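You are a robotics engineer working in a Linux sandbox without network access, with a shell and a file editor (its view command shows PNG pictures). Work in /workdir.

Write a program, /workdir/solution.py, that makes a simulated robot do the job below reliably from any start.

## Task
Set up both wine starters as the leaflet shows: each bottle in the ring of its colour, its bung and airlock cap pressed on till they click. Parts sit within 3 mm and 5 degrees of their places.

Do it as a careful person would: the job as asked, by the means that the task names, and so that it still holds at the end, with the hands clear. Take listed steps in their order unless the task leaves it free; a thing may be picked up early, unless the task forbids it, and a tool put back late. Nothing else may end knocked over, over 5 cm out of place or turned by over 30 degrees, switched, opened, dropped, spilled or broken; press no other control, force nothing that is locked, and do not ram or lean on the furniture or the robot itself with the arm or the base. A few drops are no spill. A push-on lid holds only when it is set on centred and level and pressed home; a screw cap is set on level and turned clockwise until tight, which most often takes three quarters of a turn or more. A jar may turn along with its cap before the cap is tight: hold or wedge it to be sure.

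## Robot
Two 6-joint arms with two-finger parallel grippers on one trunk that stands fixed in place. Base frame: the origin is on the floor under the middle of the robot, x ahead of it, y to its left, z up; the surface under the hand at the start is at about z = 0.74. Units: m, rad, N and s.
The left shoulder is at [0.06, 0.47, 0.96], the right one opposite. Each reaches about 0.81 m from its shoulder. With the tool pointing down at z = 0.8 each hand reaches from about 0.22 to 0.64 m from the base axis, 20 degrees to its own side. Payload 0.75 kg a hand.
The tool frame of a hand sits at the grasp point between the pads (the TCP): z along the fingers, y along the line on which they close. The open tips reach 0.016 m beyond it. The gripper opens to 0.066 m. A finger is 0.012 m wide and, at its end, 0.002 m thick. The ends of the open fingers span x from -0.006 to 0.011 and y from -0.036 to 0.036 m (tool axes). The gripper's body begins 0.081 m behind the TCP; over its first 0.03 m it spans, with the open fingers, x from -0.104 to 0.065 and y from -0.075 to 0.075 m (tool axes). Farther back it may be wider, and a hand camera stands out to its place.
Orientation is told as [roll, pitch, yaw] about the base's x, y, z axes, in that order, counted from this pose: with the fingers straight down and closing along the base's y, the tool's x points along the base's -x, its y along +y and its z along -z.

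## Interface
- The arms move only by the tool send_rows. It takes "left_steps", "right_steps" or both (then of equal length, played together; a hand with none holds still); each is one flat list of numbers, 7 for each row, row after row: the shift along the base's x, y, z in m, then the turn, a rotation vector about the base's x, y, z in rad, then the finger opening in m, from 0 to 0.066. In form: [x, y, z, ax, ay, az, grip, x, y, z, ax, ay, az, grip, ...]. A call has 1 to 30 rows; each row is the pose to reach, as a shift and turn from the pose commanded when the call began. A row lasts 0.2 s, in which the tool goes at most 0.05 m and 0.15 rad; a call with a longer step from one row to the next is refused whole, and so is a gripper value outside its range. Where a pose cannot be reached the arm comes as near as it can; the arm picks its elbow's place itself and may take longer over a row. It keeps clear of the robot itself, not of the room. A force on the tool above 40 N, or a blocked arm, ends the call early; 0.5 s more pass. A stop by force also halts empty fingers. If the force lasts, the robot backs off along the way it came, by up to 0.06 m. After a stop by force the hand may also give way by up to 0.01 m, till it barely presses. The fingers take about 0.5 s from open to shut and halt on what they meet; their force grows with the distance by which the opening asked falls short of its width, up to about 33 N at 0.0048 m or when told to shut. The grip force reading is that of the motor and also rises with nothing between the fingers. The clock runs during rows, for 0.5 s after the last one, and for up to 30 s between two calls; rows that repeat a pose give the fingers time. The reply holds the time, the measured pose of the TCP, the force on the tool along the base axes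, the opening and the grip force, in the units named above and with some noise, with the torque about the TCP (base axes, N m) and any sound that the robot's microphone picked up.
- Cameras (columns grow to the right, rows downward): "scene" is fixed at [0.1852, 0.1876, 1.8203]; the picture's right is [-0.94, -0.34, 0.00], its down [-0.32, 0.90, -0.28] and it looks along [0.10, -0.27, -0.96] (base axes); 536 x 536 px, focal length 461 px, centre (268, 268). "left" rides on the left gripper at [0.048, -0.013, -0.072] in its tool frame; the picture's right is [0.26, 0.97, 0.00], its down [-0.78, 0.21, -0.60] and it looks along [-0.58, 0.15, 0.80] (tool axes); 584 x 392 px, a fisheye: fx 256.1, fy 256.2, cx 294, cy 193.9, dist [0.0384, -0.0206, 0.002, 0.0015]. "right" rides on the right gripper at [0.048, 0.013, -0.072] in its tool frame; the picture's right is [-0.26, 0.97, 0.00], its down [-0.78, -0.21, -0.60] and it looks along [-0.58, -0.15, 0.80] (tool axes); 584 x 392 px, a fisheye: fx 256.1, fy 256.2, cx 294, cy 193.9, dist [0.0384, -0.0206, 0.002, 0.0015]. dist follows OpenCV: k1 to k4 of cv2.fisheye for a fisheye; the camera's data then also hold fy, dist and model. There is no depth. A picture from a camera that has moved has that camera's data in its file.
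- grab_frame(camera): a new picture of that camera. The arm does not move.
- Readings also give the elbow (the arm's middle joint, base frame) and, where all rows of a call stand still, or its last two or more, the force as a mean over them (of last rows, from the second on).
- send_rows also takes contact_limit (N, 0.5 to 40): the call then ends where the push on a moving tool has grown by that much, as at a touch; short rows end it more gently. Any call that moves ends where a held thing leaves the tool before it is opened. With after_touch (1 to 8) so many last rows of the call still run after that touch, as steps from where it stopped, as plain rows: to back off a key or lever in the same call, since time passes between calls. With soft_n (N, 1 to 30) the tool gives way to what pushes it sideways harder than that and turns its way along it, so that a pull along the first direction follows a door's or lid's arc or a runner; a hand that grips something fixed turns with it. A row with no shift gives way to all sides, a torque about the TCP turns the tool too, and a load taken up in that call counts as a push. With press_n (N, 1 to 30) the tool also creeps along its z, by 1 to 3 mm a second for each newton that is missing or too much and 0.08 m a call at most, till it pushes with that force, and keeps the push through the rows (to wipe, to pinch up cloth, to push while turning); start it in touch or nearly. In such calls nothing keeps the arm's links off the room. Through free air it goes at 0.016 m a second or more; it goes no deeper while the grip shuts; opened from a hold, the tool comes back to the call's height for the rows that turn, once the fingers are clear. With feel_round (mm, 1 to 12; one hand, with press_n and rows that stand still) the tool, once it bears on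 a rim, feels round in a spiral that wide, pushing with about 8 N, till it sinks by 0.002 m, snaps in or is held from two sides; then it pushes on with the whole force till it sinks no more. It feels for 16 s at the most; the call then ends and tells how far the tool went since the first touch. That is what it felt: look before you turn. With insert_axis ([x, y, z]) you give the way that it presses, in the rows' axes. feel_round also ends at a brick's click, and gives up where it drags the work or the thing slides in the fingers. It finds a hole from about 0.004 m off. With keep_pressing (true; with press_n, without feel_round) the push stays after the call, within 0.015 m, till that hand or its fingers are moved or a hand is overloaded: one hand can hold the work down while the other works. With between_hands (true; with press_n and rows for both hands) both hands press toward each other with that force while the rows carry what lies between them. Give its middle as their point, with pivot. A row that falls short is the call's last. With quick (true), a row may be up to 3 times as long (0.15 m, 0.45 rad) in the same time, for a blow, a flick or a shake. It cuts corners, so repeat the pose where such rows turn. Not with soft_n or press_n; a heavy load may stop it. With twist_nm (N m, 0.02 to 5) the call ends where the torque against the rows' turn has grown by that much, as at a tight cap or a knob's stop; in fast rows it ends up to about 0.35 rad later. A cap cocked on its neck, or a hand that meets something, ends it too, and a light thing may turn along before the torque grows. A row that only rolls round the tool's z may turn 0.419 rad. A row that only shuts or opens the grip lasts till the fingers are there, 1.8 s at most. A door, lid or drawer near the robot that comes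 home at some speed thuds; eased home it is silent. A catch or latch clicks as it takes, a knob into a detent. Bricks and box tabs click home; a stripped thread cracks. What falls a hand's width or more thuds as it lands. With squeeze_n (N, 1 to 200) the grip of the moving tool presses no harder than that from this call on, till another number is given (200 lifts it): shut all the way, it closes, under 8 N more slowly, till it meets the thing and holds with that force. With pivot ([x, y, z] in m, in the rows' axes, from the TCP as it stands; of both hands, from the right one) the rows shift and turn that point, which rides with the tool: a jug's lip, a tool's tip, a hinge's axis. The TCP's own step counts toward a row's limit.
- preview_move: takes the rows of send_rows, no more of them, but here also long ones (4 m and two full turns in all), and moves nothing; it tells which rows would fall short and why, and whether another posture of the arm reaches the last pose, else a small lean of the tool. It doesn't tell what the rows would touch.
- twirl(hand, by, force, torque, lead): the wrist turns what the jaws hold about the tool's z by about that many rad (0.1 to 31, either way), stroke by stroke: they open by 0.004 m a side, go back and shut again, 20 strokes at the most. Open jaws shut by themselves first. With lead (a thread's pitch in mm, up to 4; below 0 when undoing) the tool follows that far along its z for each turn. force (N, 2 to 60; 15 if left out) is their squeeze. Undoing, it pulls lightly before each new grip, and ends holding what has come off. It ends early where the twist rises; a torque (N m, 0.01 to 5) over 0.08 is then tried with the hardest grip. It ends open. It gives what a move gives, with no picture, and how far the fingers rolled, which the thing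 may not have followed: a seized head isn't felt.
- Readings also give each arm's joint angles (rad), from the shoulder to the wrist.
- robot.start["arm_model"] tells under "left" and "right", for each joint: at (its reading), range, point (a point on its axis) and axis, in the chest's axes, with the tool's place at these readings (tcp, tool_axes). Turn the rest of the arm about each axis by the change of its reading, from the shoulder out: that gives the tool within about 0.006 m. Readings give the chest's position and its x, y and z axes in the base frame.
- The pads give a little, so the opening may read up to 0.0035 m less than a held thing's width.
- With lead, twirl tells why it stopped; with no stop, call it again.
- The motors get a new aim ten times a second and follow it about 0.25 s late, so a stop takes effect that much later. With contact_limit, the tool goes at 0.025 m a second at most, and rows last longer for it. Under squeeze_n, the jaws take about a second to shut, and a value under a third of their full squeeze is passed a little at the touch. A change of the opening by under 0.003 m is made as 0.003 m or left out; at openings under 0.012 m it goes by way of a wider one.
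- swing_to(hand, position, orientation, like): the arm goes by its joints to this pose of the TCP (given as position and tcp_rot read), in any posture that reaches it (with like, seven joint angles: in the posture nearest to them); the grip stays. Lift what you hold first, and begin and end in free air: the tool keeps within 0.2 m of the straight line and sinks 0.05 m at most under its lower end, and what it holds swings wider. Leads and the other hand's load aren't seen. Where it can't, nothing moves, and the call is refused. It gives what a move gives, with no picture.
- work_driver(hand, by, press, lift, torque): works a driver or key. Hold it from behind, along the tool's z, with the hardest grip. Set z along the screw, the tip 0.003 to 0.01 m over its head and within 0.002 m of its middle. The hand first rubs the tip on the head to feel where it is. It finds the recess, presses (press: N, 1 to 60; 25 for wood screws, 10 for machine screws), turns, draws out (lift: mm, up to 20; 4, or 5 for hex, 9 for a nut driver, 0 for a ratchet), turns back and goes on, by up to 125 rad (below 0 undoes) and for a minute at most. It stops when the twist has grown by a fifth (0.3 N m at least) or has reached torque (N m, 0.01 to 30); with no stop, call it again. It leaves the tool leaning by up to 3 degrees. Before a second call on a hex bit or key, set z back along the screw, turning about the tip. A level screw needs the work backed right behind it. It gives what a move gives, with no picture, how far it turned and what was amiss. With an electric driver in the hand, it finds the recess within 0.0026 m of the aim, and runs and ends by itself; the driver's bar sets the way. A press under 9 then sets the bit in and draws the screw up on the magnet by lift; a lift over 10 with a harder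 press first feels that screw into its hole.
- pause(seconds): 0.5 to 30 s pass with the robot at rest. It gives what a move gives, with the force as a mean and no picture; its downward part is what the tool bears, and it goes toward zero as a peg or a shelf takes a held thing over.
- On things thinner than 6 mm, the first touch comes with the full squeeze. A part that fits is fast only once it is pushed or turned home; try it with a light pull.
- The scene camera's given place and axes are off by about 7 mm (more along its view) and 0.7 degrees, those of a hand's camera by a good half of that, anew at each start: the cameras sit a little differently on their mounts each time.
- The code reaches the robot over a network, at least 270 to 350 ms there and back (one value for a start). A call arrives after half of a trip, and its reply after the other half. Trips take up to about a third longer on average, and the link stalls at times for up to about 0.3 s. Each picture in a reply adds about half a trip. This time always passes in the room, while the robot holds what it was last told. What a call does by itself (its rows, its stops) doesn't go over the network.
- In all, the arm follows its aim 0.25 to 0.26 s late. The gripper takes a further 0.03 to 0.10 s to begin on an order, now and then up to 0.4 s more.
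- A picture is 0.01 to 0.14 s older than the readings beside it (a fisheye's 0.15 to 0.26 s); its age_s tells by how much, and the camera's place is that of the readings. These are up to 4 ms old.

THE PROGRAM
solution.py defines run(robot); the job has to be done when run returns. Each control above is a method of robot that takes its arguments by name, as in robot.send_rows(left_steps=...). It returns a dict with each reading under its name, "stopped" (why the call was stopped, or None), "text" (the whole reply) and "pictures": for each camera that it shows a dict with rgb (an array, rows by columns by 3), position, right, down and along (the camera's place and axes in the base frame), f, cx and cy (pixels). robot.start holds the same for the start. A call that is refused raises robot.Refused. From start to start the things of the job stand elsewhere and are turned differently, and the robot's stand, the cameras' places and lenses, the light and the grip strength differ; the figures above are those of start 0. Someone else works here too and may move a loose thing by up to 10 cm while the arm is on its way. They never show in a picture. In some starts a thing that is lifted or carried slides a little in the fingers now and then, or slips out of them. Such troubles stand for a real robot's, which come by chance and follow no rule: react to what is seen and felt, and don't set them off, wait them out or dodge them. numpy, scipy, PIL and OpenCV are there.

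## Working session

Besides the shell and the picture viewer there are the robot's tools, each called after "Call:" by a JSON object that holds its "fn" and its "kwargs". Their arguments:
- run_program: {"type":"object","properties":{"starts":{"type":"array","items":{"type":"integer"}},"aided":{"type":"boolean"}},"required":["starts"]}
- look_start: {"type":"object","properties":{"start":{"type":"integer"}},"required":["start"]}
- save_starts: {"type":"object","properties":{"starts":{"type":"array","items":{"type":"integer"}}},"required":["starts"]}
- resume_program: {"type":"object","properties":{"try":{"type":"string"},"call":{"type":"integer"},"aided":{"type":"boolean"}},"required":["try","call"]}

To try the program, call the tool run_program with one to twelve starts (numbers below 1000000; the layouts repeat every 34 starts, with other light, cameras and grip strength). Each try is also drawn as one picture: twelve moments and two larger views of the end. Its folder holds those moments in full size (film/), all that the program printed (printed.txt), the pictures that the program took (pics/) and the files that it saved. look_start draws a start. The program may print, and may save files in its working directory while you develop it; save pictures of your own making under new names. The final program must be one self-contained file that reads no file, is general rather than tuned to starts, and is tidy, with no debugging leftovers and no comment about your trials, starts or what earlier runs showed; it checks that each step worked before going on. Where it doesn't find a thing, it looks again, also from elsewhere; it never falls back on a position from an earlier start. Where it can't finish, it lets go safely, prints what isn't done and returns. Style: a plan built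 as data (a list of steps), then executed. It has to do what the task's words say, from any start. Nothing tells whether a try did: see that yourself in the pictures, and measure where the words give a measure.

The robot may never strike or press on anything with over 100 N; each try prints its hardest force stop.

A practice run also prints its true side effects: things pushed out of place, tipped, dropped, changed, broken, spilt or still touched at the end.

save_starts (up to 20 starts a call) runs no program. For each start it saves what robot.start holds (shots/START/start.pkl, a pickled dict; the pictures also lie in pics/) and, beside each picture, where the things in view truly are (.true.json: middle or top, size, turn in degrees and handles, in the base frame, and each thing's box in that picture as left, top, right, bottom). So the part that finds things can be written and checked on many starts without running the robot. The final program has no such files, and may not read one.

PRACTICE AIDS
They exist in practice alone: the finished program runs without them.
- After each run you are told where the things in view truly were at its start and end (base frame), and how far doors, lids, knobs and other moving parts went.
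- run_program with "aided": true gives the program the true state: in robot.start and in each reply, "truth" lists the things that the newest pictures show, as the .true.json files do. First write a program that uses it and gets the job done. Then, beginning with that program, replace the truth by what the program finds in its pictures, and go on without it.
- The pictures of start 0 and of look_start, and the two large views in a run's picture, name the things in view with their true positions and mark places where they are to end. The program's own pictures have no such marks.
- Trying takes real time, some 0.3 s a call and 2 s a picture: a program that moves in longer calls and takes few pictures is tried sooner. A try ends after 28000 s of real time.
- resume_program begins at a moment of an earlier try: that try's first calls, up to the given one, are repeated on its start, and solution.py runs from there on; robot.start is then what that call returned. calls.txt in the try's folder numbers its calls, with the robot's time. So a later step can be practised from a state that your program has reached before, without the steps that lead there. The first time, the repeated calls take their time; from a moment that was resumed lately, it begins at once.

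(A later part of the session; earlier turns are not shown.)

```bash
cd /workdir; cat src/60_skills.py
```

```text
# ---------------------------------------------------------------- seating a part

HARDEST = 35  # the force reading at which pressing ends


def in_hand(tool):
    """The freedom of a part between the pads: it may slide along them and swing about the grip."""
    return freedom([2.5 * MM, 0.7 * MM, 2.5 * MM], [1 * DEG, 4 * DEG, 1 * DEG], tool @ PAD, tool.R)


def carrying(arm, planned, target):
    """The pose near a planned one in which the tool has its part at a target."""
    part = planned @ arm.held.pose
    return Pose(target.p, turn_onto(part.axis, target.axis) @ part.R) @ arm.held.pose.inverse()


class Lowering:
    """A hand lowers its part to a target on the table."""

    def __init__(self, hold, target):
        self.arm, self.planned, self.target = hold.arm, hold.tool, target
        self.robot, self.name = self.arm.robot, self.arm.held.name
        self.fitting, self.clicks = FITTINGS[self.name], self.robot.clicks

    @property
    def foot(self):
        return self.arm.held.pose.p

    def position(self):
        """Where the part's foot is, counted from its target."""
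        return self.arm.pose() @ self.foot - self.target.p

    def goal(self, height):
        """The tool pose that has the part's foot at a height."""
        return carrying(self.arm, self.planned, self.target.shifted(height * UP))

    def press(self, end, limit):
        """Go down toward a height, pushing harder at each stall, till a click or a limit of force."""
        arm, bias = self.arm, self.arm.bias
        force, height = 0, self.position()[2]
        while force <= limit and self.robot.clicks == self.clicks and norm(arm.force) < HARDEST:
            arm.payload = self.fitting.weight - force
            arm.step(self.goal(max(height - 4 * MM, end)), self.foot)
            force += 3 * (self.position()[2] > height - 1 * MM)
            height = min(height, self.position()[2])
        arm.bias = bias


class Seating(Lowering):
    """One hand puts its part on a seat while the other hand's camera watches from the side."""

    def __init__(self, hold, stack, world):
        super().__init__(hold, None)
        self.seat, self.world = top_of(stack), world
        self.column = stack[1:] or stack[:1]  # the things that stand as one under the part
        self.offset = Pose(np.zeros(3))  # what the watching camera's reckoned pose is off by

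    def position(self):
        """Where the part's foot is in the frame of the seat."""
        return self.seat.pose.inverse() @ (self.arm.pose() @ self.foot)

    def goal(self, height):
        return carrying(self.arm, self.planned, self.seat.pose @ Pose(height * UP))

    def measure(self, spread):
        """Fit the part, the column and the watching camera to a picture from each hand."""
        views = own, side = self.robot.look(self.arm, self.robot.other(self.arm))
        tool, seat, reckoned, shifts = self.arm.pose(), self.seat, side.pose, freedom([spread] * 3)
        side.pose = reckoned @ self.offset
        part = Thing(self.name, tool @ self.arm.held.pose)
        others, column, slide = [*self.world.things, part], self.column, shifts
        move([part], search([part], in_hand(tool), [own], inertia=0.12))
        if sum(map(len, outlines(column, [own], others))) > 60:
            # The own view leaves open only how far away the column is; the side view settles that.
            move(column, search(column, shifts, [own], others))
            slide = freedom([1 * MM, 1 * MM, spread + 1 * MM], axes=turn_onto(UP, unit(part.pose.p - own.pose.p)))
        move([side], -search(column, 1.3 * shifts, [side], others))
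        move([side, *column], -search([part], slide, [side], others))
        fit([([part], 0.4 * in_hand(tool)), (column, on_seat(seat, spread, 0.4 * DEG)),
             ([side], freedom([spread] * 3, [0.3 * DEG] * 3, part.middle))], views, others)
        if min(showing(part, views, others), showing(part, [side], others), showing(seat, [side], others)) < 0.5:
            raise PoorView(f"the {self.name} and the {seat.name} do not show as they should")
        self.offset, self.arm.held.pose = reckoned.inverse() @ side.pose, tool.inverse() @ part.pose

    def approach(self):
        self.measure(5 * MM)
        self.arm.glide(self.goal(self.fitting.rim + 13 * MM), 0.25)
        self.measure(2 * MM)

    def enter(self):
        """Bring the foot past the rim; where it lands on the rim, lift it and aim again."""
        arm, rim, play = self.arm, self.fitting.rim, self.fitting.play
        for _ in range(8):
            arm.settle(self.goal(rim + 4 * MM), self.foot, 1.5 * play)
            self.measure(1.5 * MM)
            arm.settle(self.goal(rim + 3 * MM), self.foot, play)
            bias = arm.bias
            if self.sink():
                return
            arm.bias = bias
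            arm.glide(self.goal(rim + 7 * MM), 0.2)
        raise Trouble(f"the {self.name} does not go into the {self.seat.name}")

    def sink(self):
        """Go down in small steps and tell whether the foot got past the rim without stalling on it."""
        rim, stalls = self.fitting.rim, 0
        for _ in range(8):
            height = self.position()[2]
            if height < rim - 3 * MM or stalls == 3:
                break
            self.arm.step(self.goal(min(height, rim + 3 * MM) - 3.5 * MM), self.foot)
            stalls += height - 0.8 * MM < self.position()[2] < rim + 1.5 * MM
        return self.position()[2] < rim - 3 * MM

    def finish(self):
        """Press the part home, or bring it to the middle of where it is let go."""
        fitting, held = self.fitting, self.arm.held
        if fitting.drop:
            height = fitting.home + fitting.drop + fitting.grip - (held.pose.inverse() @ PAD)[2]
            self.arm.glide(self.goal(height + 3 * MM), 0.15)
            self.arm.settle(self.goal(height), held.middle, fitting.play, 12)
        else:
            if fitting.clicks:
                self.arm.grip(0)
            self.press(fitting.home, fitting.force)

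    def inspect(self, part):
        """Whether a part that was let go shows at home on its seat."""
        views = own, side = self.robot.look(self.arm, self.robot.other(self.arm))
        side.pose, part.pose = side.pose @ self.offset, home_pose(self.name, self.seat)
        others, shifts = self.world.things, freedom([2 * MM] * 3)
        for view in views:
            move([view], -search([*self.column, part], shifts, [view], others))
        fit([([part], on_seat(part, 1.5 * MM, 2 * DEG)), (self.column, on_seat(self.seat, 1.5 * MM, 0.4 * DEG)),
             ([own], freedom([2 * MM] * 3, [0.3 * DEG] * 3, part.middle))], views, others)
        return showing(part, views, others) > 0.6 and at_home(part, self.seat)


# ---------------------------------------------------------------- skills

# Stations of the left hand as x, y, z, twist and pitch; those of the right hand are mirrored.
PARK = (0.26, 0.47, 1.1, 0, 0)
TOUR = ((0.22, 0.31, 1.06, 1.0, -0.12), (0.20, -0.05, 1.06, 0.95, 0.22), (0.37, 0.24, 1.06, 0.6, 0.08),
        (0.45, 0.20, 1.06, 1.05, -0.28), (0.48, 0.19, 1.06, -0.26, 0.02), (0.41, 0.28, 1.06, -0.8, -0.38),
        (0.49, 0.40, 1.06, -1.2, -0.37))
AWKWARD = 3.5  # the cost from which a part is rather set down and taken anew


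def station(arm, x, y, z, twist, pitch):
    side = np.sign(arm.shoulder[1])
    place = np.array([x, side * y, z])
    return arm.solve(Pose(place, tool_axes(arm.heading(place) + side * twist, pitch)))


class Worker:
    """The robot's skills. Each checks its outcome and raises Trouble if that is amiss."""

    def __init__(self, controls):
        self.robot, self.world = Robot(controls), World()
        self.arms, self.random = self.robot.arms, np.random.default_rng(0)
        self.variety = 0.0  # how much looks and holds differ from the usual ones, up to 1

    def whim(self):
        return self.variety * self.random.uniform(0, 1.5)

    def travel(self, arm, goal):
        if goal is None:
            raise Trouble(f"the {arm.side} arm does not reach")
        if np.abs(goal - arm.q).max() > 0.03:
            for leg in route(arm, goal, [*self.world.obstacles(), Limb(self.robot.other(arm))]):
                arm.follow(leg, 0.6 if arm.held else 1.0)

    def park(self, arm):
        self.travel(arm, station(arm, *PARK))

    def rise(self):
        """Lift both hands from any posture by the shoulder, then swing them aside."""
        for arm in self.arms:
            path = [arm.q]
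            while arm.pose(path[-1]).p[2] < 1.06 and len(path) < 90:
                path.append(path[-1] + [0, -0.02, 0, 0, 0.02 * (path[-1][4] < 2), 0])
            arm.follow(path)
        for arm in sorted(self.arms, key=lambda arm: norm(arm.pose().p - arm.pose(station(arm, *PARK)).p)):
            arm.swing(station(arm, *PARK))

    def withdraw(self):
        """Empty both hands safely and take them clear of the table."""
        for arm in sorted(self.arms, key=lambda arm: arm.held is not None):
            arm.payload = arm.held and FITTINGS[arm.held.name].weight or 0.0
            if arm.held:
                self.put_away(arm)
            elif clearances(arm, [arm.q], arm.gap, self.world.things)[0] < ROOM:
                self.back_off(arm)
            try:
                self.park(arm)
            except Trouble:
                if not any(each.held for each in self.arms):
                    self.rise()

    def tour(self, variety):
        """Pictures of the table from both hands, from stations that vary by so much."""
        views = []
        for arm in self.arms:
            arm.grip(OPEN)
            for values in (*TOUR, PARK):
                change = variety * self.random.uniform(-1, 1, 5) * [0.03, 0.04, 0, 0.3, 0.1] * (values != PARK)
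                q = station(arm, *(values + change))
                if q is not None:
                    arm.follow(np.linspace(arm.q, q, 20)[1:])
                    views += self.robot.look(arm)
        return views

    def survey(self):
        """Take stock with empty hands; look again from elsewhere if something is missing."""
        first = self.world.board is None
        self.rise() if first else self.withdraw()
        views = self.tour(self.variety)
        if first:
            calibrate(self.arms, views)
        world = self.world.take_stock(views)
        if any(map(world.missing, FITTINGS)):
            world = self.world.take_stock(views + self.tour(1))
        self.world = world

    def find_again(self, arm, part, spread):
        """Correct the pose of a loose part by a look from close by; returns that view."""
        views, motions = self.robot.look(arm), np.hstack([on_table(part, spread), freedom([0, 0, spread / 2])])
        if locate(part, motions, views, self.world.things) < 0.75:
            raise Trouble(f"the {part.name} is not where it was")
        return views[0]

    def grips(self, arm):
        return abs(arm.gap - FITTINGS[arm.held.name].width) < 6 * MM

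    def finds_in_hand(self, arm):
        """Whether the part shows in the hand. Notes how it sits there, for it may have slid or swung."""
        name, views = arm.held.name, self.robot.look(arm)
        tool = arm.pose()
        usual, room = tool @ arm.held.pose, Thing(name, None).height - (arm.held.pose.inverse() @ PAD)[2]
        others = [usual.shifted(-slide * usual.axis).turned(turn(swing * tool.R[:, 1]), tool @ PAD)
                  for swing in (0, 15 * DEG, -15 * DEG) for slide in np.arange(0, room + 5 * MM, 8 * MM)]
        for poses, size, least in (([usual], 1, 1.1), (others, 2.5, 0.8)) * self.grips(arm):
            shown, part = identify(name, poses, lambda _: size * in_hand(tool), views, ())
            if shown > least:
                arm.held.pose = tool.inverse() @ part.pose
                return True
        return False

    def check_hold(self, arm):
        if not self.finds_in_hand(arm):
            raise Trouble(f"the {arm.held.name} is not in the hand as it should be")

    def reach_for(self, hold, part):
        """Bring the open hand before a part and tell whether that lies the way round it was thought to."""
        arm = hold.arm
        self.park(self.robot.other(arm))
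        self.travel(arm, arm.solve(backed(hold.tool)))
        arm.grip(hold.opening)
        grasp = part.pose.inverse() @ hold.tool
        self.find_again(arm, part, 6 * MM)
        arm.glide(backed(part.pose @ grasp, BACK_OFF / 2), 0.3)
        if wrong_way_round(part, self.find_again(arm, part, 3 * MM)):
            part.pose = part.end_for_end()
            self.back_off(arm)
            return False
        hold.tool = part.pose @ grasp
        return True

    def grasp(self, hold, part, squeeze):
        """Close in on the part before the hand, look once more and take hold of it."""
        arm, grasp = hold.arm, part.pose.inverse() @ hold.tool
        arm.glide(backed(hold.tool, 4 * MM), 0.3)
        self.find_again(arm, part, 2 * MM)
        arm.settle(part.pose @ grasp, PAD, FITTINGS[part.name].play)
        arm.grip(0, squeeze)
        held = arm.pose().inverse() @ part.pose
        arm.held = Thing(part.name, held.shifted([0, -(held @ ((grasp @ PAD)[2] * UP))[1], 0]))
        self.world.loose.remove(part)
        self.check_hold(arm)

    def pick(self, hold, part):
        arm, fitting = hold.arm, FITTINGS[part.name]
        self.grasp(hold, part, fitting.squeeze)
        arm.payload, self.robot.clicks = fitting.weight, 0
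        arm.glide(arm.pose().shifted(LIFT * UP), 0.25)
        self.check_hold(arm)

    def stand_up(self, hold, bottle):
        """Raise a lying bottle by its neck in a light grip, so that it swings upright, and set it down."""
        arm, fitting = hold.arm, FITTINGS[bottle.name]
        self.grasp(hold, bottle, 16)
        path = raised(arm, arm.q, TABLE + fitting.grip + LIFT)
        if path is None:
            raise Trouble(f"the {bottle.name} cannot be raised")
        arm.payload = fitting.weight
        arm.follow(path, 0.25)
        arm.grip(0, fitting.squeeze)
        tool = arm.pose()
        lying, hinge = tool @ arm.held.pose, tool.R[:, 1]
        hanging = unit(UP - hinge[2] * hinge) + 0.15 * lying.axis
        arm.held.pose = tool.inverse() @ lying.turned(turn_onto(lying.axis, hanging), tool @ PAD)
        self.put_away(arm)

    def back_off(self, arm):
        """Draw the hand back along its fingers, as far as the arm allows."""
        paths = (arm.line(arm.pose(), backed(arm.pose(), share * BACK_OFF)) for share in (1, 0.6, 0.3))
        arm.follow(next(filter(None, paths), [arm.q]), 0.3)

    def let_go(self, arm):
        """Open the hand and draw it back; returns the part where it was left."""
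        part = Thing(arm.held.name, arm.pose() @ arm.held.pose)
        if arm.payload:
            arm.bear(0)
        arm.held = None
        self.world.loose.append(part)
        arm.grip(opening_for(part.name))
        self.back_off(arm)
        return part

    def set_down(self, hold, target):
        """Lower the held part till the table bears it, and let go."""
        arm, lowering = hold.arm, Lowering(hold, target)
        self.travel(arm, arm.solve(lowering.goal(LIFT)))
        arm.glide(lowering.goal(7 * MM), 0.25)
        arm.settle(lowering.goal(4 * MM), lowering.foot, 1 * MM)
        lowering.press(-4 * MM, 0 if not lowering.fitting.weight else 3)
        self.let_go(arm)

    def put_away(self, arm):
        """Empty a hand: let go of what is borne already, set anything else down on a free place."""
        self.finds_in_hand(arm)
        part = Thing(arm.held.name, arm.pose() @ arm.held.pose)
        borne = (part.pose @ part.surface)[:, 2].min() < TABLE + 8 * MM
        if borne or not self.grips(arm) or any(entered(part, stack) for stack in self.world.stacks.values()):
            self.let_go(arm)
            return
        places = sorted(self.world.free_places(), key=lambda place: norm(place - part.pose.p))
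        for target in itertools.chain(map(Pose, places), *(resting_poses(part.name, place) for place in places[:20])):
            hold = best_hold(arm, part.name, target, arm.held.pose.inverse(), self.world.obstacles(), self.whim)
            if hold:
                self.set_down(hold, target)
                return
        raise Trouble(f"there is no place for the {part.name}")

    def watch(self, hold, seat, tried=()):
        """Bring the free hand to where it sees the top of a seat across the other hand's view.
        Returns its line of sight, which differs from those tried before."""
        arm, helper, furniture = hold.arm, self.robot.other(hold.arm), self.world.furniture
        point = seat.pose @ ((seat.height + (30 if arm.held.name in BANDS else 5) * MM) * UP)
        tools = (hold.tool, hold.tool.shifted(LIFT * UP), backed(hold.tool))
        busy = Limb(arm, arm.q, *(q for q in map(arm.solve, tools) if q is not None))
        hiding = [thing for thing in self.world.things if norm(level(thing.pose.p - point)) > 0.02]
        looks = looks_across(helper, point, point - (hold.tool @ arm.mount).p, furniture, tried)
        self.travel(helper, outlook(helper, point, looks, [*self.world.obstacles(), busy], hiding + furniture, self.whim))
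        return point - (helper.pose() @ helper.mount).p

    def peek(self, airlock):
        """Look down into an airlock and tell whether a bell hides its red floor."""
        mouth = airlock.pose @ (airlock.height * UP)
        arm, seen = min(self.arms, key=lambda arm: norm(arm.shoulder - mouth)), replace(airlock)
        self.park(self.robot.other(arm))
        self.travel(arm, outlook(arm, mouth, looks_down(arm, mouth), self.world.obstacles(), (), self.whim))
        arm.grip(OPEN)
        view, = self.robot.look(arm)
        if locate(seen, freedom([3 * MM] * 3), [view], ()) < 0.8:
            raise Trouble("the airlock does not show from above")
        return bell_shows(seen, view)

    def seat(self, arm, stack, tried=()):
        """Put the held part on top of a stack; where the watching hand sees too little, move it."""
        name, seat = arm.held.name, top_of(stack)
        target = home_pose(name, seat).shifted(FITTINGS[name].drop * UP)
        obstacles = self.world.obstacles(*stack[-2:])
        hold = best_hold(arm, name, target, arm.held.pose.inverse(), obstacles, self.whim, 0.03)
        if hold is None:
            raise Trouble(f"the {name} cannot be seated as it is held")
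        self.travel(arm, arm.solve(hold.tool.shifted(LIFT * UP)))
        sight = self.watch(hold, seat, tried)
        self.check_hold(arm)
        seating = Seating(hold, stack, self.world)
        try:
            seating.approach()
            seating.enter()
        except PoorView:
            if len(tried) == 2:
                raise
            arm.glide(seating.goal(FITTINGS[name].home + FITTINGS[name].drop + LIFT), 0.25)
            self.seat(arm, stack, (*tried, sight))
        else:
            self.conclude(seating, stack)

    def reseat(self, part, stack):
        """Take a part that rests in its seat once more and press it home."""
        obstacles = self.world.obstacles(part, *stack[-2:])
        choice = best_move(self.arms, part, part.pose, (obstacles, obstacles), True, self.whim)
        if choice is None:
            raise Trouble(f"the {part.name} cannot be reached")
        if self.reach_for(choice.pick, part):
            self.grasp(choice.pick, part, FITTINGS[part.name].squeeze)
            self.watch(choice.pick, top_of(stack))
            seating = Seating(choice.pick, stack, self.world)
            seating.measure(3 * MM)
            self.conclude(seating, stack)

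    def conclude(self, seating, stack):
        seating.finish()
        part, seat = self.let_go(seating.arm), seating.seat
        if not (self.peek(seat) if part.name == "bell" else seating.inspect(part)):
            raise Trouble(f"the {part.name} does not sit right on the {seat.name}")
        if not self.is_fast(part):
            raise Trouble(f"the {part.name} has not clicked")
        self.accept(part, stack)
        self.park(self.robot.other(seating.arm))

    def is_fast(self, part):
        """Whether a click was heard since a part was picked up, if it is one that needs it."""
        return self.robot.clicks > 0 or not FITTINGS[part.name].clicks

    def accept(self, part, stack):
        part.pose, self.robot.clicks = home_pose(part.name, top_of(stack)), 0
        self.world.loose = [thing for thing in self.world.loose if thing is not part]
        stack.append(part)

    def choose(self, name, stack):
        """The move that takes a loose part to a stack or, failing a good one, nearer to it."""
        target = home_pose(name, top_of(stack)).shifted(FITTINGS[name].drop * UP)
        side = np.sign(2 * stack[0].pose.p[1] - sum(each[0].pose.p[1] for each in self.world.stacks.values()))
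        parts = sorted((part for part in self.world.loose if part.name == name), key=lambda part: -side * part.pose.p[1])
        options = []
        for rank, part in enumerate(parts):
            obstacles = self.world.obstacles(part), self.world.obstacles(part, *stack[-2:])
            fallen = name in BANDS and part.lies
            direct = best_move(self.arms, part, None if fallen else target, obstacles, not fallen, self.whim)
            options += [(direct.cost + 2 * rank, direct)] if direct else []
            if fallen or min((cost for cost, _ in options), default=np.inf) < AWKWARD:
                break
            options += [(cost + 2 * rank, first) for cost, first in itertools.islice(self.relays(part, target, obstacles), 10)]
        if not options:
            raise Trouble(f"no {name} is in sight and in reach")
        return min(options, key=lambda option: option[0])[1]

    def relays(self, part, target, obstacles):
        """Moves that set a part down where it can be taken on to a target, with the cost of both.
        It is set upright if one grip can do that, and else laid on its side."""
        def remoteness(place):
            return max(norm(place - arm.shoulder) for arm in self.arms)

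        places = sorted(self.world.free_places(), key=remoteness)[:24]
        upright = [Pose(place) for place in places if part.pose.axis[2] > -0.5]
        lying = [pose for place in places for pose in resting_poses(part.name, place, 45 * DEG)[2:] if part.pose.axis[2] < 0.85]
        for pose in upright + lying:
            first = best_move(self.arms, part, pose, obstacles[:1] * 2, False, self.whim)
            second = first and best_move(self.arms, Thing(part.name, pose), target, obstacles, True, self.whim)
            if second:
                yield first.cost + second.cost + AWKWARD, first

    def carry_out(self, move, stack):
        if move.target is None:
            self.stand_up(move.pick, move.part)
            return
        self.pick(move.pick, move.part)
        if move.seats:
            self.seat(move.pick.arm, stack)
        else:
            self.set_down(move.place, move.target)

    def advance(self, name, stack):
        """Do the next thing that brings a part of that name onto a stack."""
        part = next((part for part in self.world.loose if entered(part, stack)), None)
        if name == "bell" and self.variety and self.peek(top_of(stack)):
            part = part or Thing(name, home_pose(name, top_of(stack)))
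        if part and at_home(part, top_of(stack)) and self.is_fast(part):
            self.accept(part, stack)
        elif part:
            self.reseat(part, stack)
        else:
            choice = self.choose(name, stack)
            if self.reach_for(choice.pick, choice.part):
                self.carry_out(choice, stack)
```

```bash
cd /workdir; cat src/70_plan.py dev/rec.py dev/sab.py sab.sh tr.sh dev/p3.py dev/ed.py dev/st.py; diff src_bak3/50_space.py src/50_space.py
```

```text
# ---------------------------------------------------------------- the plan

@dataclass(frozen=True)
class Step:
    """A part that is to be seated on what stands in the ring of a colour."""
    part: str
    ring: str

    def done(self, world):
        return any(thing.name == self.part for thing in world.stacks[self.ring])

    def __str__(self):
        return f"{self.part} at the {self.ring} ring"


PLAN = [
    Step("plum bottle", "purple"), Step("apple bottle", "yellow"),
    Step("bung", "purple"), Step("bung", "yellow"),
    Step("airlock", "purple"), Step("airlock", "yellow"),
    Step("bell", "purple"), Step("bell", "yellow"),
    Step("cap", "purple"), Step("cap", "yellow"),
]
TRIES = 12  # for each step


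def run(controls):
    worker, tries, sure = Worker(controls), Counter(), False

    def undone():
        return [step for step in PLAN if not step.done(worker.world)]

    while undone() and tries[undone()[0]] < TRIES:
        step = undone()[0]
        worker.variety = min(tries[step] / 3, 1)
        tries[step] += 1
        try:
            if not sure:
                worker.survey()
                sure = True
            if step == undone()[0]:
                worker.advance(step.part, worker.world.stacks[step.ring])
        except (Trouble, controls.Refused) as trouble:
            print(f"Trouble with the {step}: {trouble}")
            sure = False
    for _ in range(3):
        try:
            worker.withdraw()
            break
        except (Trouble, controls.Refused) as trouble:
            print(f"Trouble in clearing the hands: {trouble}")
    print("Not done: " + "; ".join(map(str, undone())) if undone() else "Both wine starters are set up.")


# ---- development recorder (not part of the final program)
import pickle as _pickle, copy as _copy, time as _time
np.set_printoptions(precision=1, suppress=True, linewidth=200)
_LOG, _TXT, _NOW = [], open('trace.txt', 'w'), [0.0]
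def _say(*a):
    print(f'[{len(_LOG) - 1} {_NOW[0]:.0f}s]', *a, file=_TXT, flush=True)
class _Recorder:
    def __init__(self, robot):
        self._r = robot; self.start = robot.start; self.Refused = robot.Refused
        _LOG.append(dict(name='start', reply=dict(robot.start)))
    def __getattr__(self, name):
        def call(**kw):
            try: reply = getattr(self._r, name)(**kw)
            except self.Refused as e:
                _LOG.append(dict(name=name, kw=kw, refused=str(e))); _say('REFUSED', name, e); raise
            keep = dict(reply); keep.pop('text', None)
            if keep.get('pictures'): keep['pictures'] = {c: dict(p, rgb=cv2.imencode('.png', np.asarray(p['rgb'], np.uint8))[1]) for c, p in keep['pictures'].items()}
            _LOG.append(dict(name=name, kw=kw, reply=keep)); _NOW[0] = reply.get('time_s', _NOW[0])
            odd = {k: v for k, v in reply.items() if not k.startswith(('left_', 'right_', 'chest', 'truth', 'pictures', 'text', 'time_s', 'stops so', 'taken', 'head pan')) and 'allow a turn' not in k and v is not None}
            if odd and name != 'preview_move': _say('   !!', str(odd)[:260])
            return reply
        return call
def _plain(t): return (t.name, t.pose.p.copy(), t.pose.R.copy())
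def _wrap(owner, name, before=None, after=None):
    get = owner.get if isinstance(owner, dict) else lambda n, d=None: getattr(owner, n, d)
    f = get(name, None)
    if f is None: return
    def g(*a, **k):
        if before: before(*a, **k)
        try: r = f(*a, **k)
        except Trouble as e:
            if not getattr(e, 'told', 0): _say('TROUBLE in', name, ':', e); e.told = 1
            raise
        if after: after(r, *a, **k)
        return r
    if isinstance(owner, dict): owner[name] = g
    else: setattr(owner, name, g)
_G = globals()
def _tag(views, *a, **k):
    for i, v in enumerate(views): v.index = len(_LOG) - len(views) + i
_wrap(Robot, 'look', after=_tag)
_FITS, _QUIET = [], [0]
def _after_fit(r, free, views, others=(), *a, **k):
    if _QUIET[0]: return
    things = list(dict.fromkeys(b for g, _ in free for b in g if isinstance(b, Thing)))
    _FITS.append(dict(things=[_plain(t) for t in things], others=[_plain(t) for t in others if t not in things and isinstance(t, Thing)],
                      views=[(v.index, v.pose.p.copy(), v.pose.R.copy(), [(b.pose.p, b.pose.R, b.faces) for b in v.fingers], v.arm.balance) for v in views]))
    _say('    fit', len(_FITS) - 1, ' '.join(f"{t.name}:" + '/'.join(f'{showing(t, [v], others):.1f}' for v in views) for t in things))
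_wrap(_G, 'fit', after=_after_fit)
def _q1(*a, **k): _QUIET[0] = 1; _say('survey')
def _q0(r, w, *a, **k):
    _QUIET[0] = 0
    _say('stock', ' '.join(f"{t.name}{(t.pose.p * 1e3).round().astype(int).tolist()}" + ('' if t.pose.axis[2] > .99 else f'z{t.pose.axis[2]:.2f}') for t in w.world.things).replace(', ', ','))
    _LOG[-1]['calibration'] = [(a.errors, a.mount.p, a.mount.R, a.balance) for a in w.arms]
_wrap(Worker, 'survey', _q1, _q0)
def _hand(arm):
    h = arm.held.pose; g = h.inverse() @ PAD * 1e3
    return f'pad-on-part h{g[2]:.1f} r{norm(g[:2]):.1f} tilt{np.degrees(angle_between((arm.pose() @ h).axis, UP)):.1f} gap{arm.gap * 1e3:.1f}'
def _pos(s): 
    return f'{s.position() * 1e3} ang{np.degrees(angle_between((s.arm.pose() @ s.arm.held.pose).axis, (s.target or s.seat.pose).axis)):.1f}'
_wrap(Worker, 'reach_for', lambda w, hold, part: _say('PICK', part.name, hold.arm.side, f'cost {hold.cost:.1f} pitch {np.degrees(angle_between(-hold.tool.axis, part.pose.axis)):.0f}', part.pose.p * 1e3))
_wrap(Worker, 'find_again', after=lambda r, w, arm, part, *a: _say('  found', part.pose.p * 1e3, f'tilt{np.degrees(angle_between(part.pose.axis, UP)):.1f}'))
def _htrue(arm):
    p = Thing(arm.held.name, arm.pose() @ arm.held.pose); t = _truth(p, .06)
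    return f"true {(np.array(t['centre']) - p.middle) * 1e3} tilt {t['tilt']}" if t else ''
_wrap(Worker, 'finds_in_hand', after=lambda r, w, arm: _say('  hold', r, _hand(arm), _htrue(arm)))
def _truth(thing, d=.03):
    c = [t for t in _LOG[-1].get('reply', {}).get('truth') or [] if t['name'] == _TN.get(thing.name) and norm(np.array(t['centre']) - thing.middle) < d]
    return min(c, key=lambda t: norm(np.array(t['centre']) - thing.middle)) if c else None
_wrap(_G, 'wrong_way_round', after=lambda r, part, view: _say('  WAY', r, part.name, 'fit', len(_FITS) - 1, f'tilt {np.degrees(angle_between(part.pose.axis, UP)):.0f}', 'true', (_truth(part) or {}).get('tilt')) if part.name in BORES else 0)
_wrap(Seating, 'measure', lambda s, *a, **k: _say('  before ', _pos(s)) if s.arm.held else 0, lambda r, s, *a, **k: _say('  measure', _pos(s), _hand(s.arm), f'seat tilt{np.degrees(angle_between(s.seat.pose.axis, UP)):.1f}', 'offset', s.offset.p * 1e3) if s.arm.held else 0)
_TN = {'bung': 'bored bung', 'airlock': 'airlock', 'bell': 'airlock bell', 'cap': 'airlock cap', 'plum bottle': 'plum starter bottle', 'apple bottle': 'apple starter bottle'}
def _true(thing):
    for e in _LOG[:-4:-1]:
        c = [np.array(t['centre']) for t in e.get('reply', {}).get('truth') or [] if t['name'] == _TN.get(thing.name) and norm(np.array(t['centre']) - thing.middle) < .03]
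        if c: return min(c, key=lambda c: norm(c - thing.middle))
def _true_rel(part, seat):
    a, b = _true(part), _true(seat)
    return '' if a is None or b is None else f'TRUE {(a - b) * 1e3} err {((part.middle - seat.middle) - (a - b)) * 1e3}'
_wrap(Seating, 'measure', after=lambda r, s, *a, **k: _say('    ', s.name, _true_rel(Thing(s.name, s.arm.pose() @ s.arm.held.pose), s.seat)))
def _red(r, airlock, view):
    bell = Thing('bell', home_pose('bell', airlock)); _say('  peek red', round(float(r), 2), _true_rel(bell, airlock))
_wrap(_G, 'bell_shows', after=_red)
_SEAT = [None]
for _n in ('approach', 'enter', 'finish', 'press'):
    _wrap(Lowering if _n == 'press' else Seating, _n, lambda s, *a, _n=_n, **k: (_SEAT.__setitem__(0, s), _say(' ', _n)), lambda r, s, *a, **k: _SEAT.__setitem__(0, None))
def _after_step(r, arm, goal, point):
    s = _SEAT[0]
    if s and s.arm.held: _say('      step', _pos(s), f'load {arm.payload:.0f} fz {arm.force[2]:.0f} gap {arm.gap * 1e3:.1f}')
    else: _say('      step miss', arm.miss(goal, point)[:3] * 1e3)
_wrap(Arm, 'step', after=_after_step)
for _n in ('let_go', 'watch', 'seat', 'set_down', 'withdraw', 'choose', 'rise', 'put_away', 'reseat', 'accept', 'tour', 'stand_up'): _wrap(Worker, _n, lambda *a, _n=_n, **k: _say(' ', _n))
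def _pre(w, name, stack):
    if name == 'bell' and PEEK_EMPTY: w.peek(top_of(stack))
PEEK_EMPTY = False
_wrap(Worker, 'advance', _pre); _wrap(Worker, 'conclude')
TRIES = 6
def _home(part, seat):
    m = home_pose(part.name, seat).inverse() @ part.pose
    _say('  home?', part.name, (m @ (part.height / 2 * UP) - part.height / 2 * UP) * 1e3, f'tilt{np.degrees(angle_between(m.axis, UP)):.1f}')
_wrap(_G, 'at_home', _home); _wrap(Seating, 'inspect')
_wrap(Worker, 'choose', after=lambda r, *a: _say('  move cost', f'{r.cost:.1f}', 'seats' if r.seats else f'RELAY to {r.target.p * 1e3} z{r.target.axis[2]:.1f}' if r.target else 'STAND'))
_run = run
def run(robot):
    try: _run(_Recorder(robot))
    finally:
        _LOG[0]['fits'] = _FITS; _pickle.dump(_LOG, open('log.pkl', 'wb')); _say('end; cpu', round(_time.process_time()))


# ---- development sabotage: drop each named part once on its way to its seat
_RND = np.random.default_rng(); _DROPPED = Counter(); _ARMED = [None]
_seat0, _travel0 = Worker.seat, Worker.travel
def _seat(w, arm, stack, tried=()):
    key = (arm.held.name, stack[0].name); _ARMED[0] = arm.held.name in DROP and not _DROPPED[key]; _DROPPED[key] += 1
    return _seat0(w, arm, stack, tried)
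def _travel(w, arm, goal):
    if _ARMED[0] and arm.held and goal is not None:
        _ARMED[0] = False; legs = route(arm, goal, [*w.world.obstacles(), Limb(w.robot.other(arm))])
        n = int(_RND.uniform(0.15, 0.85) * sum(map(len, legs))) + 1
        for leg in legs:
            if n > 0: arm.follow(leg[:n], 0.6)
            n -= len(leg)
        _say('DROPPED', arm.held.name, (arm.pose() @ arm.held.pose).p * 1e3); arm.grip(OPEN); arm.grip(0, 8)
        raise Trouble('dropped on purpose')
    return _travel0(w, arm, goal)
Worker.seat, Worker.travel = _seat, _travel
#!/bin/sh
cd /workdir; ./build.sh; cat dev/sab.py >> solution.py; printf '%s\n' "$@" >> solution.py
#!/bin/sh
# digest of a run's traces
for f in /workdir/runs/$1*/trace.txt; do echo "== $f"; grep "TROUBLE\|DROPPED\|RELAY\|STAND\|stand_up\|WAY True\|accept\|REFUSED\|hold False\|!!\|end;${2:+\|$2}" $f | grep -v "'snap'}" | cut -c1-${W:-170}; done
"""dry planning of the whole job on the true layouts"""
from p1 import *
def goto(w,a,q,tag,out):
    if q is None: out.append(tag+':NOQ'); return
    try: S.route(a,q,[*w.world.obstacles(),S.Limb(w.robot.other(a))])
    except S.Trouble as e: out.append(tag+':NOWAY')
    a.q=q
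def park(w,a,out): goto(w,a,S.station(a,*S.PARK),'park',out)
for i in (map(int,sys.argv[1].split(',')) if ',' in sys.argv[1] else range(int(sys.argv[1]),int(sys.argv[2]))):
    w,W=layout(i); out=[]; t0=time.time()
    for step in S.PLAN:
        st=W.stacks[step.ring]; n=step.part; seat=S.top_of(st)
        for k in range(3):
            try: m=w.choose(n,st)
            except S.Trouble as e: out.append(n[:4]+':NONE'); m=None; break
            a=m.pick.arm; o=w.robot.other(a); park(w,o,out); goto(w,a,a.solve(S.backed(m.pick.tool)),'pick',out)
            W.loose.remove(m.part); a.held=S.Thing(n,m.pick.tool.inverse()@m.part.pose); a.gap=S.FITTINGS[n].width; a.q=a.solve(m.pick.tool.shifted(S.LIFT*S.UP))
            goto(w,a,a.solve(m.place.tool.shifted(S.LIFT*S.UP)),'carry',out)
            e=min(a.solve(t.shifted(h*S.UP))[2] for t in(m.pick.tool,m.place.tool) for h in(0,S.LIFT))
            s=f"{n[:4]}:{a.side[0]}{np.degrees(S.angle_between(-m.place.tool.axis,S.UP)):.0f}c{m.cost:.1f}"+(f'e{e:.2f}' if e<.8 else '')
            if m.seats:
                w.travel=lambda arm,q: goto(w,arm,q,'watch',out); w.watch(m.place,seat)
                pt=seat.pose@(seat.height*S.UP); e1,e2=[pt-(x.pose()@x.mount).p for x in(a,o)]
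                s+=f'/{np.degrees(S.angle_between(S.level(e1),S.level(e2))):.0f}d{S.norm(e2)*100:.0f}'
                st.append(S.Thing(n,S.home_pose(n,seat)))
            else: s='RELAY-'+s; W.loose.append(S.Thing(n,m.target))
            out.append(s); a.held=None; a.gap=S.OPEN; a.q=a.solve(S.backed(m.place.tool))
            if m.seats: break
        if m is None: st.append(S.Thing(n,S.home_pose(n,seat)))
        elif n=='bell':
            mouth=seat.pose@(seat.height*S.UP); a=min(w.arms,key=lambda a:S.norm(a.shoulder-mouth)); park(w,w.robot.other(a),out)
            goto(w,a,S.outlook(a,mouth,S.looks_down(a,mouth),W.obstacles(),(),w.whim),'peek',out); e=(a.pose()@a.mount).p-mouth
            out.append(f'pk{90-np.degrees(S.angle_between(e,S.UP)):.0f}d{S.norm(e)*100:.0f}')
        else: park(w,o,out)
    print(i,' '.join(out),round(time.time()-t0),flush=True)
import glob
def P(n): return glob.glob(f'/workdir/src/{n}*.py')[0] if not n.startswith('/') else n
def sub(n, old, new):
    s=open(P(n)).read(); assert s.count(old)==1,(n,s.count(old),old); open(P(n),'w').write(s.replace(old,new))
def between(n, a, b, new):
    s=open(P(n)).read(); i=s.index(a); j=s.index(b,i) if b else len(s); open(P(n),'w').write(s[:i]+new+s[j:])
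"""state(run,k): Worker with the world of the k-th survey of a recorded run"""
from sv import *
import re
def state(run,k=-1):
    robot,TT=tours(run); txt=open(glob.glob(f'/workdir/runs/{run}*/trace.txt')[0]).read().splitlines()
    stocks=[(int(re.match(r'\[(\d+)',l).group(1)),l) for l in txt if '] stock' in l]; i,line=stocks[k]; prev=([0]+[j for j,_ in stocks])[:-1][k]
    V=[v for T in TT for v in T if prev<v.index<=i]
    names=re.findall(r'([a-z]+(?: [a-z]+)?)\[(\d+),(-?\d+),(\d+)',line.split('stock ')[1]); W=S.World()
    rings=[n for n in names if 'ring' in n[0]]
    for r,c in zip(rings,W.stacks):
        j=names.index(r); n=1
        while j+n<len(names) and 'ring' not in names[j+n][0] and np.hypot(int(names[j+n][1])-int(r[1]),int(names[j+n][2])-int(r[2]))<8: n+=1
        W.stacks[c]=[None]*n
    w=S.Worker.__new__(S.Worker); w.robot=robot; w.arms=robot.arms; w.random=np.random.default_rng(0); w.variety=0.; w.world=W.take_stock(V)
    for a in w.arms: a.q=S.station(a,*S.PARK); a.held=None; a.gap=S.OPEN
    return w,V
28c28,29
<     least[:, :2 * len(FINGER)] += 12 * MM  # fingertips may come close to the table
---
>     fingers = least[:, :2 * len(FINGER)]
>     fingers += np.minimum(3 * fingers, 12 * MM)  # they may come close to the table
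84,85c85,88
<             if arm.held and arm.held.name in BANDS and min((pose @ arm.held.pose).axis[2] for pose in poses) < 0.97:
<                 continue
---
>             if arm.held and arm.held.name in BANDS:
>                 leans = [angle_between((pose @ arm.held.pose).axis, UP) for pose in poses]
>                 if max(leans) > leans[0] + 13 * DEG:
>                     continue
103c106,107
< PITCHES = (35, 44, 27, 18, 55, 8, 65, -5, -25, -40, -55, 90, 115, 130, 145, -90, -115, -130, -145)
---
> PITCHES = (35, 44, 27, 18, 55, 8, 65, 78, 90, 102, 115, 130, 145, -5, -25, -40, -55, -65, -78, -90, -102, -115, -130, -145)
> USUAL_SPARE, LEAST_SPARE = 22 * MM, 11 * MM  # by how much the open hand is wider than a part
110a115
>     opening: float
117,118c122,123
< def opening_for(name):
<     return min(FITTINGS[name].width + 22 * MM, OPEN)
---
> def opening_for(name, spare=USUAL_SPARE):
>     return min(FITTINGS[name].width + spare, OPEN)
129,130c134,137
<     axes = tool_axes(0, pitch * DEG)
<     return Pose(FITTINGS[name].grip * UP - axes @ PAD, axes)
---
>     axes, grip = tool_axes(0, pitch * DEG), FITTINGS[name].grip
>     if abs(pitch) > 90:
>         grip = min(grip, Thing(name, None).height - 10 * MM)
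>     return Pose(grip * UP - axes @ PAD, axes)
133c140
< def best_hold(arm, name, pose, grasp, obstacles, random, margin=0.06):
---
> def best_hold(arm, name, pose, grasp, obstacles, random, margin=0.06, spares=(USUAL_SPARE,)):
135c142
<     if norm(pose.p - arm.shoulder) > 0.86:
---
>     if norm(pose.p - arm.shoulder) > 0.92:
140c147
<         if tool.R[2, 2] < -0.35 and abs(tool.R[2, 1]) < 0.25:
---
>         if tool.R[2, 2] < -0.35 and abs(tool.R[2, 1]) < 0.5:
144c151,152
<                 options.append((max(map(strain, path)) + 4 * abs(tool.R[2, 1]) + random(), tool, path))
---
>                 cost = max(map(strain, path)) + 4 * abs(tool.R[2, 1]) + random()
>                 options += [(cost + 2 * rank, tool, path, opening_for(name, spare)) for rank, spare in enumerate(spares)]
146c154
<     for cost, tool, path in sorted(options, key=lambda option: option[0]):
---
>     for cost, tool, path, opening in sorted(options, key=lambda option: option[0]):
149,152c157,160
<         clear = clearances(arm, path, opening_for(name), obstacles).min()
<         cost += 5 * max(1 - clear / ROOM, 0) ** 2
<         if clear > 5 * MM and (not best or cost < best.cost):
<             best = Hold(cost, arm, tool)
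---
>         clear = clearances(arm, path, opening, obstacles).min()
>         cost += 5 * max(1 - clear / ROOM, 0) ** 2 + max(5 - clear / MM, 0)
>         if clear > 1 * MM and (not best or cost < best.cost):
>             best = Hold(cost, arm, tool, opening)
157c165,166
<     """The cheapest pair of holds that takes a part to a target pose in one grip, or None."""
---
>     """The cheapest pair of holds that takes a part to a target pose in one grip, or None.
>     With no target, a lying part is only to be taken up, and will swing upright in the grip."""
159c168,169
<     costs = sorted((min(abs(pitch - FITTINGS[part.name].pitch) / 22, 3), pitch) for pitch in PITCHES)
---
>     swing, model = 0 if target else 90, Thing(part.name, Pose(np.zeros(3)))
>     costs = sorted((min(abs(pitch - swing * np.sign(pitch) - FITTINGS[part.name].pitch) / 22, 3), pitch) for pitch in PITCHES)
161,164c171,175
<         if cost < least - 0.7 and not (seated and abs(pitch) > 65):
<             grasp = grasp_for(part.name, pitch)
<             pick = best_hold(arm, part.name, part.pose, grasp, obstacles[0], random)
<             place = pick and best_hold(arm, part.name, target, grasp, obstacles[1], random)
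---
>         grasp = grasp_for(part.name, pitch)
>         cramped = (model.distance(grasp @ HAND_BODY[:, :3]) - HAND_BODY[:, 3]).min() < 18 * MM
>         if cost < least - 0.7 and not cramped and not (seated and abs(pitch) > 65):
>             pick = best_hold(arm, part.name, part.pose, grasp, obstacles[0], random, spares=(USUAL_SPARE, LEAST_SPARE))
>             place = best_hold(arm, part.name, target, grasp, obstacles[1], random) if pick and target else pick
180,184c191,196
< def looks_across(arm, point, direction):
<     """Ways (cost, line of sight, tool axes) to see a point from the side, across a direction."""
<     for azimuth, dip, (aside, tip) in itertools.product(
<             np.arange(0, 360, 15) * DEG, (24, 36, 50), ((0, 16), (-25, 12), (25, 12))):
<         sight, crossing = about_z(azimuth) @ about_y(dip * DEG)[:, 0], abs(np.sin(azimuth - bearing(direction)))
---
> def looks_across(arm, point, direction, backdrops, tried):
>     """Ways (cost, line of sight, tool axes) to see a point from the side, across a direction.
>     Lines of sight that end on a backdrop, or that are like ones tried before, cost more."""
>     around = point + 35 * MM * np.vstack([np.eye(3), -np.eye(3)])
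>     for azimuth, dip in grid(np.arange(0, 360, 15), (24, 36, 50)) * DEG:
>         sight, crossing = about_z(azimuth) @ about_y(dip)[:, 0], abs(np.sin(azimuth - bearing(direction)))
186,187c198,202
<             cost = 3 * (1 - crossing) + dip / 40 + abs(aside) / 60
<             yield cost, sight, tool_axes(azimuth + aside * DEG, (90 - dip - tip) * DEG)
---
>             cost = 3 * (1 - crossing) + dip / (40 * DEG)
>             cost += 1.5 * sum(other.pierced(around, point + sight).mean() for other in backdrops)
>             cost += 2 * sum(angle_between(sight, other) < 22 * DEG for other in tried)
>             for aside, tip in ((0, 16), (-25, 12), (25, 12)):
>                 yield cost + abs(aside) / 60, sight, tool_axes(azimuth + aside * DEG, (90 - tip) * DEG - dip)
```

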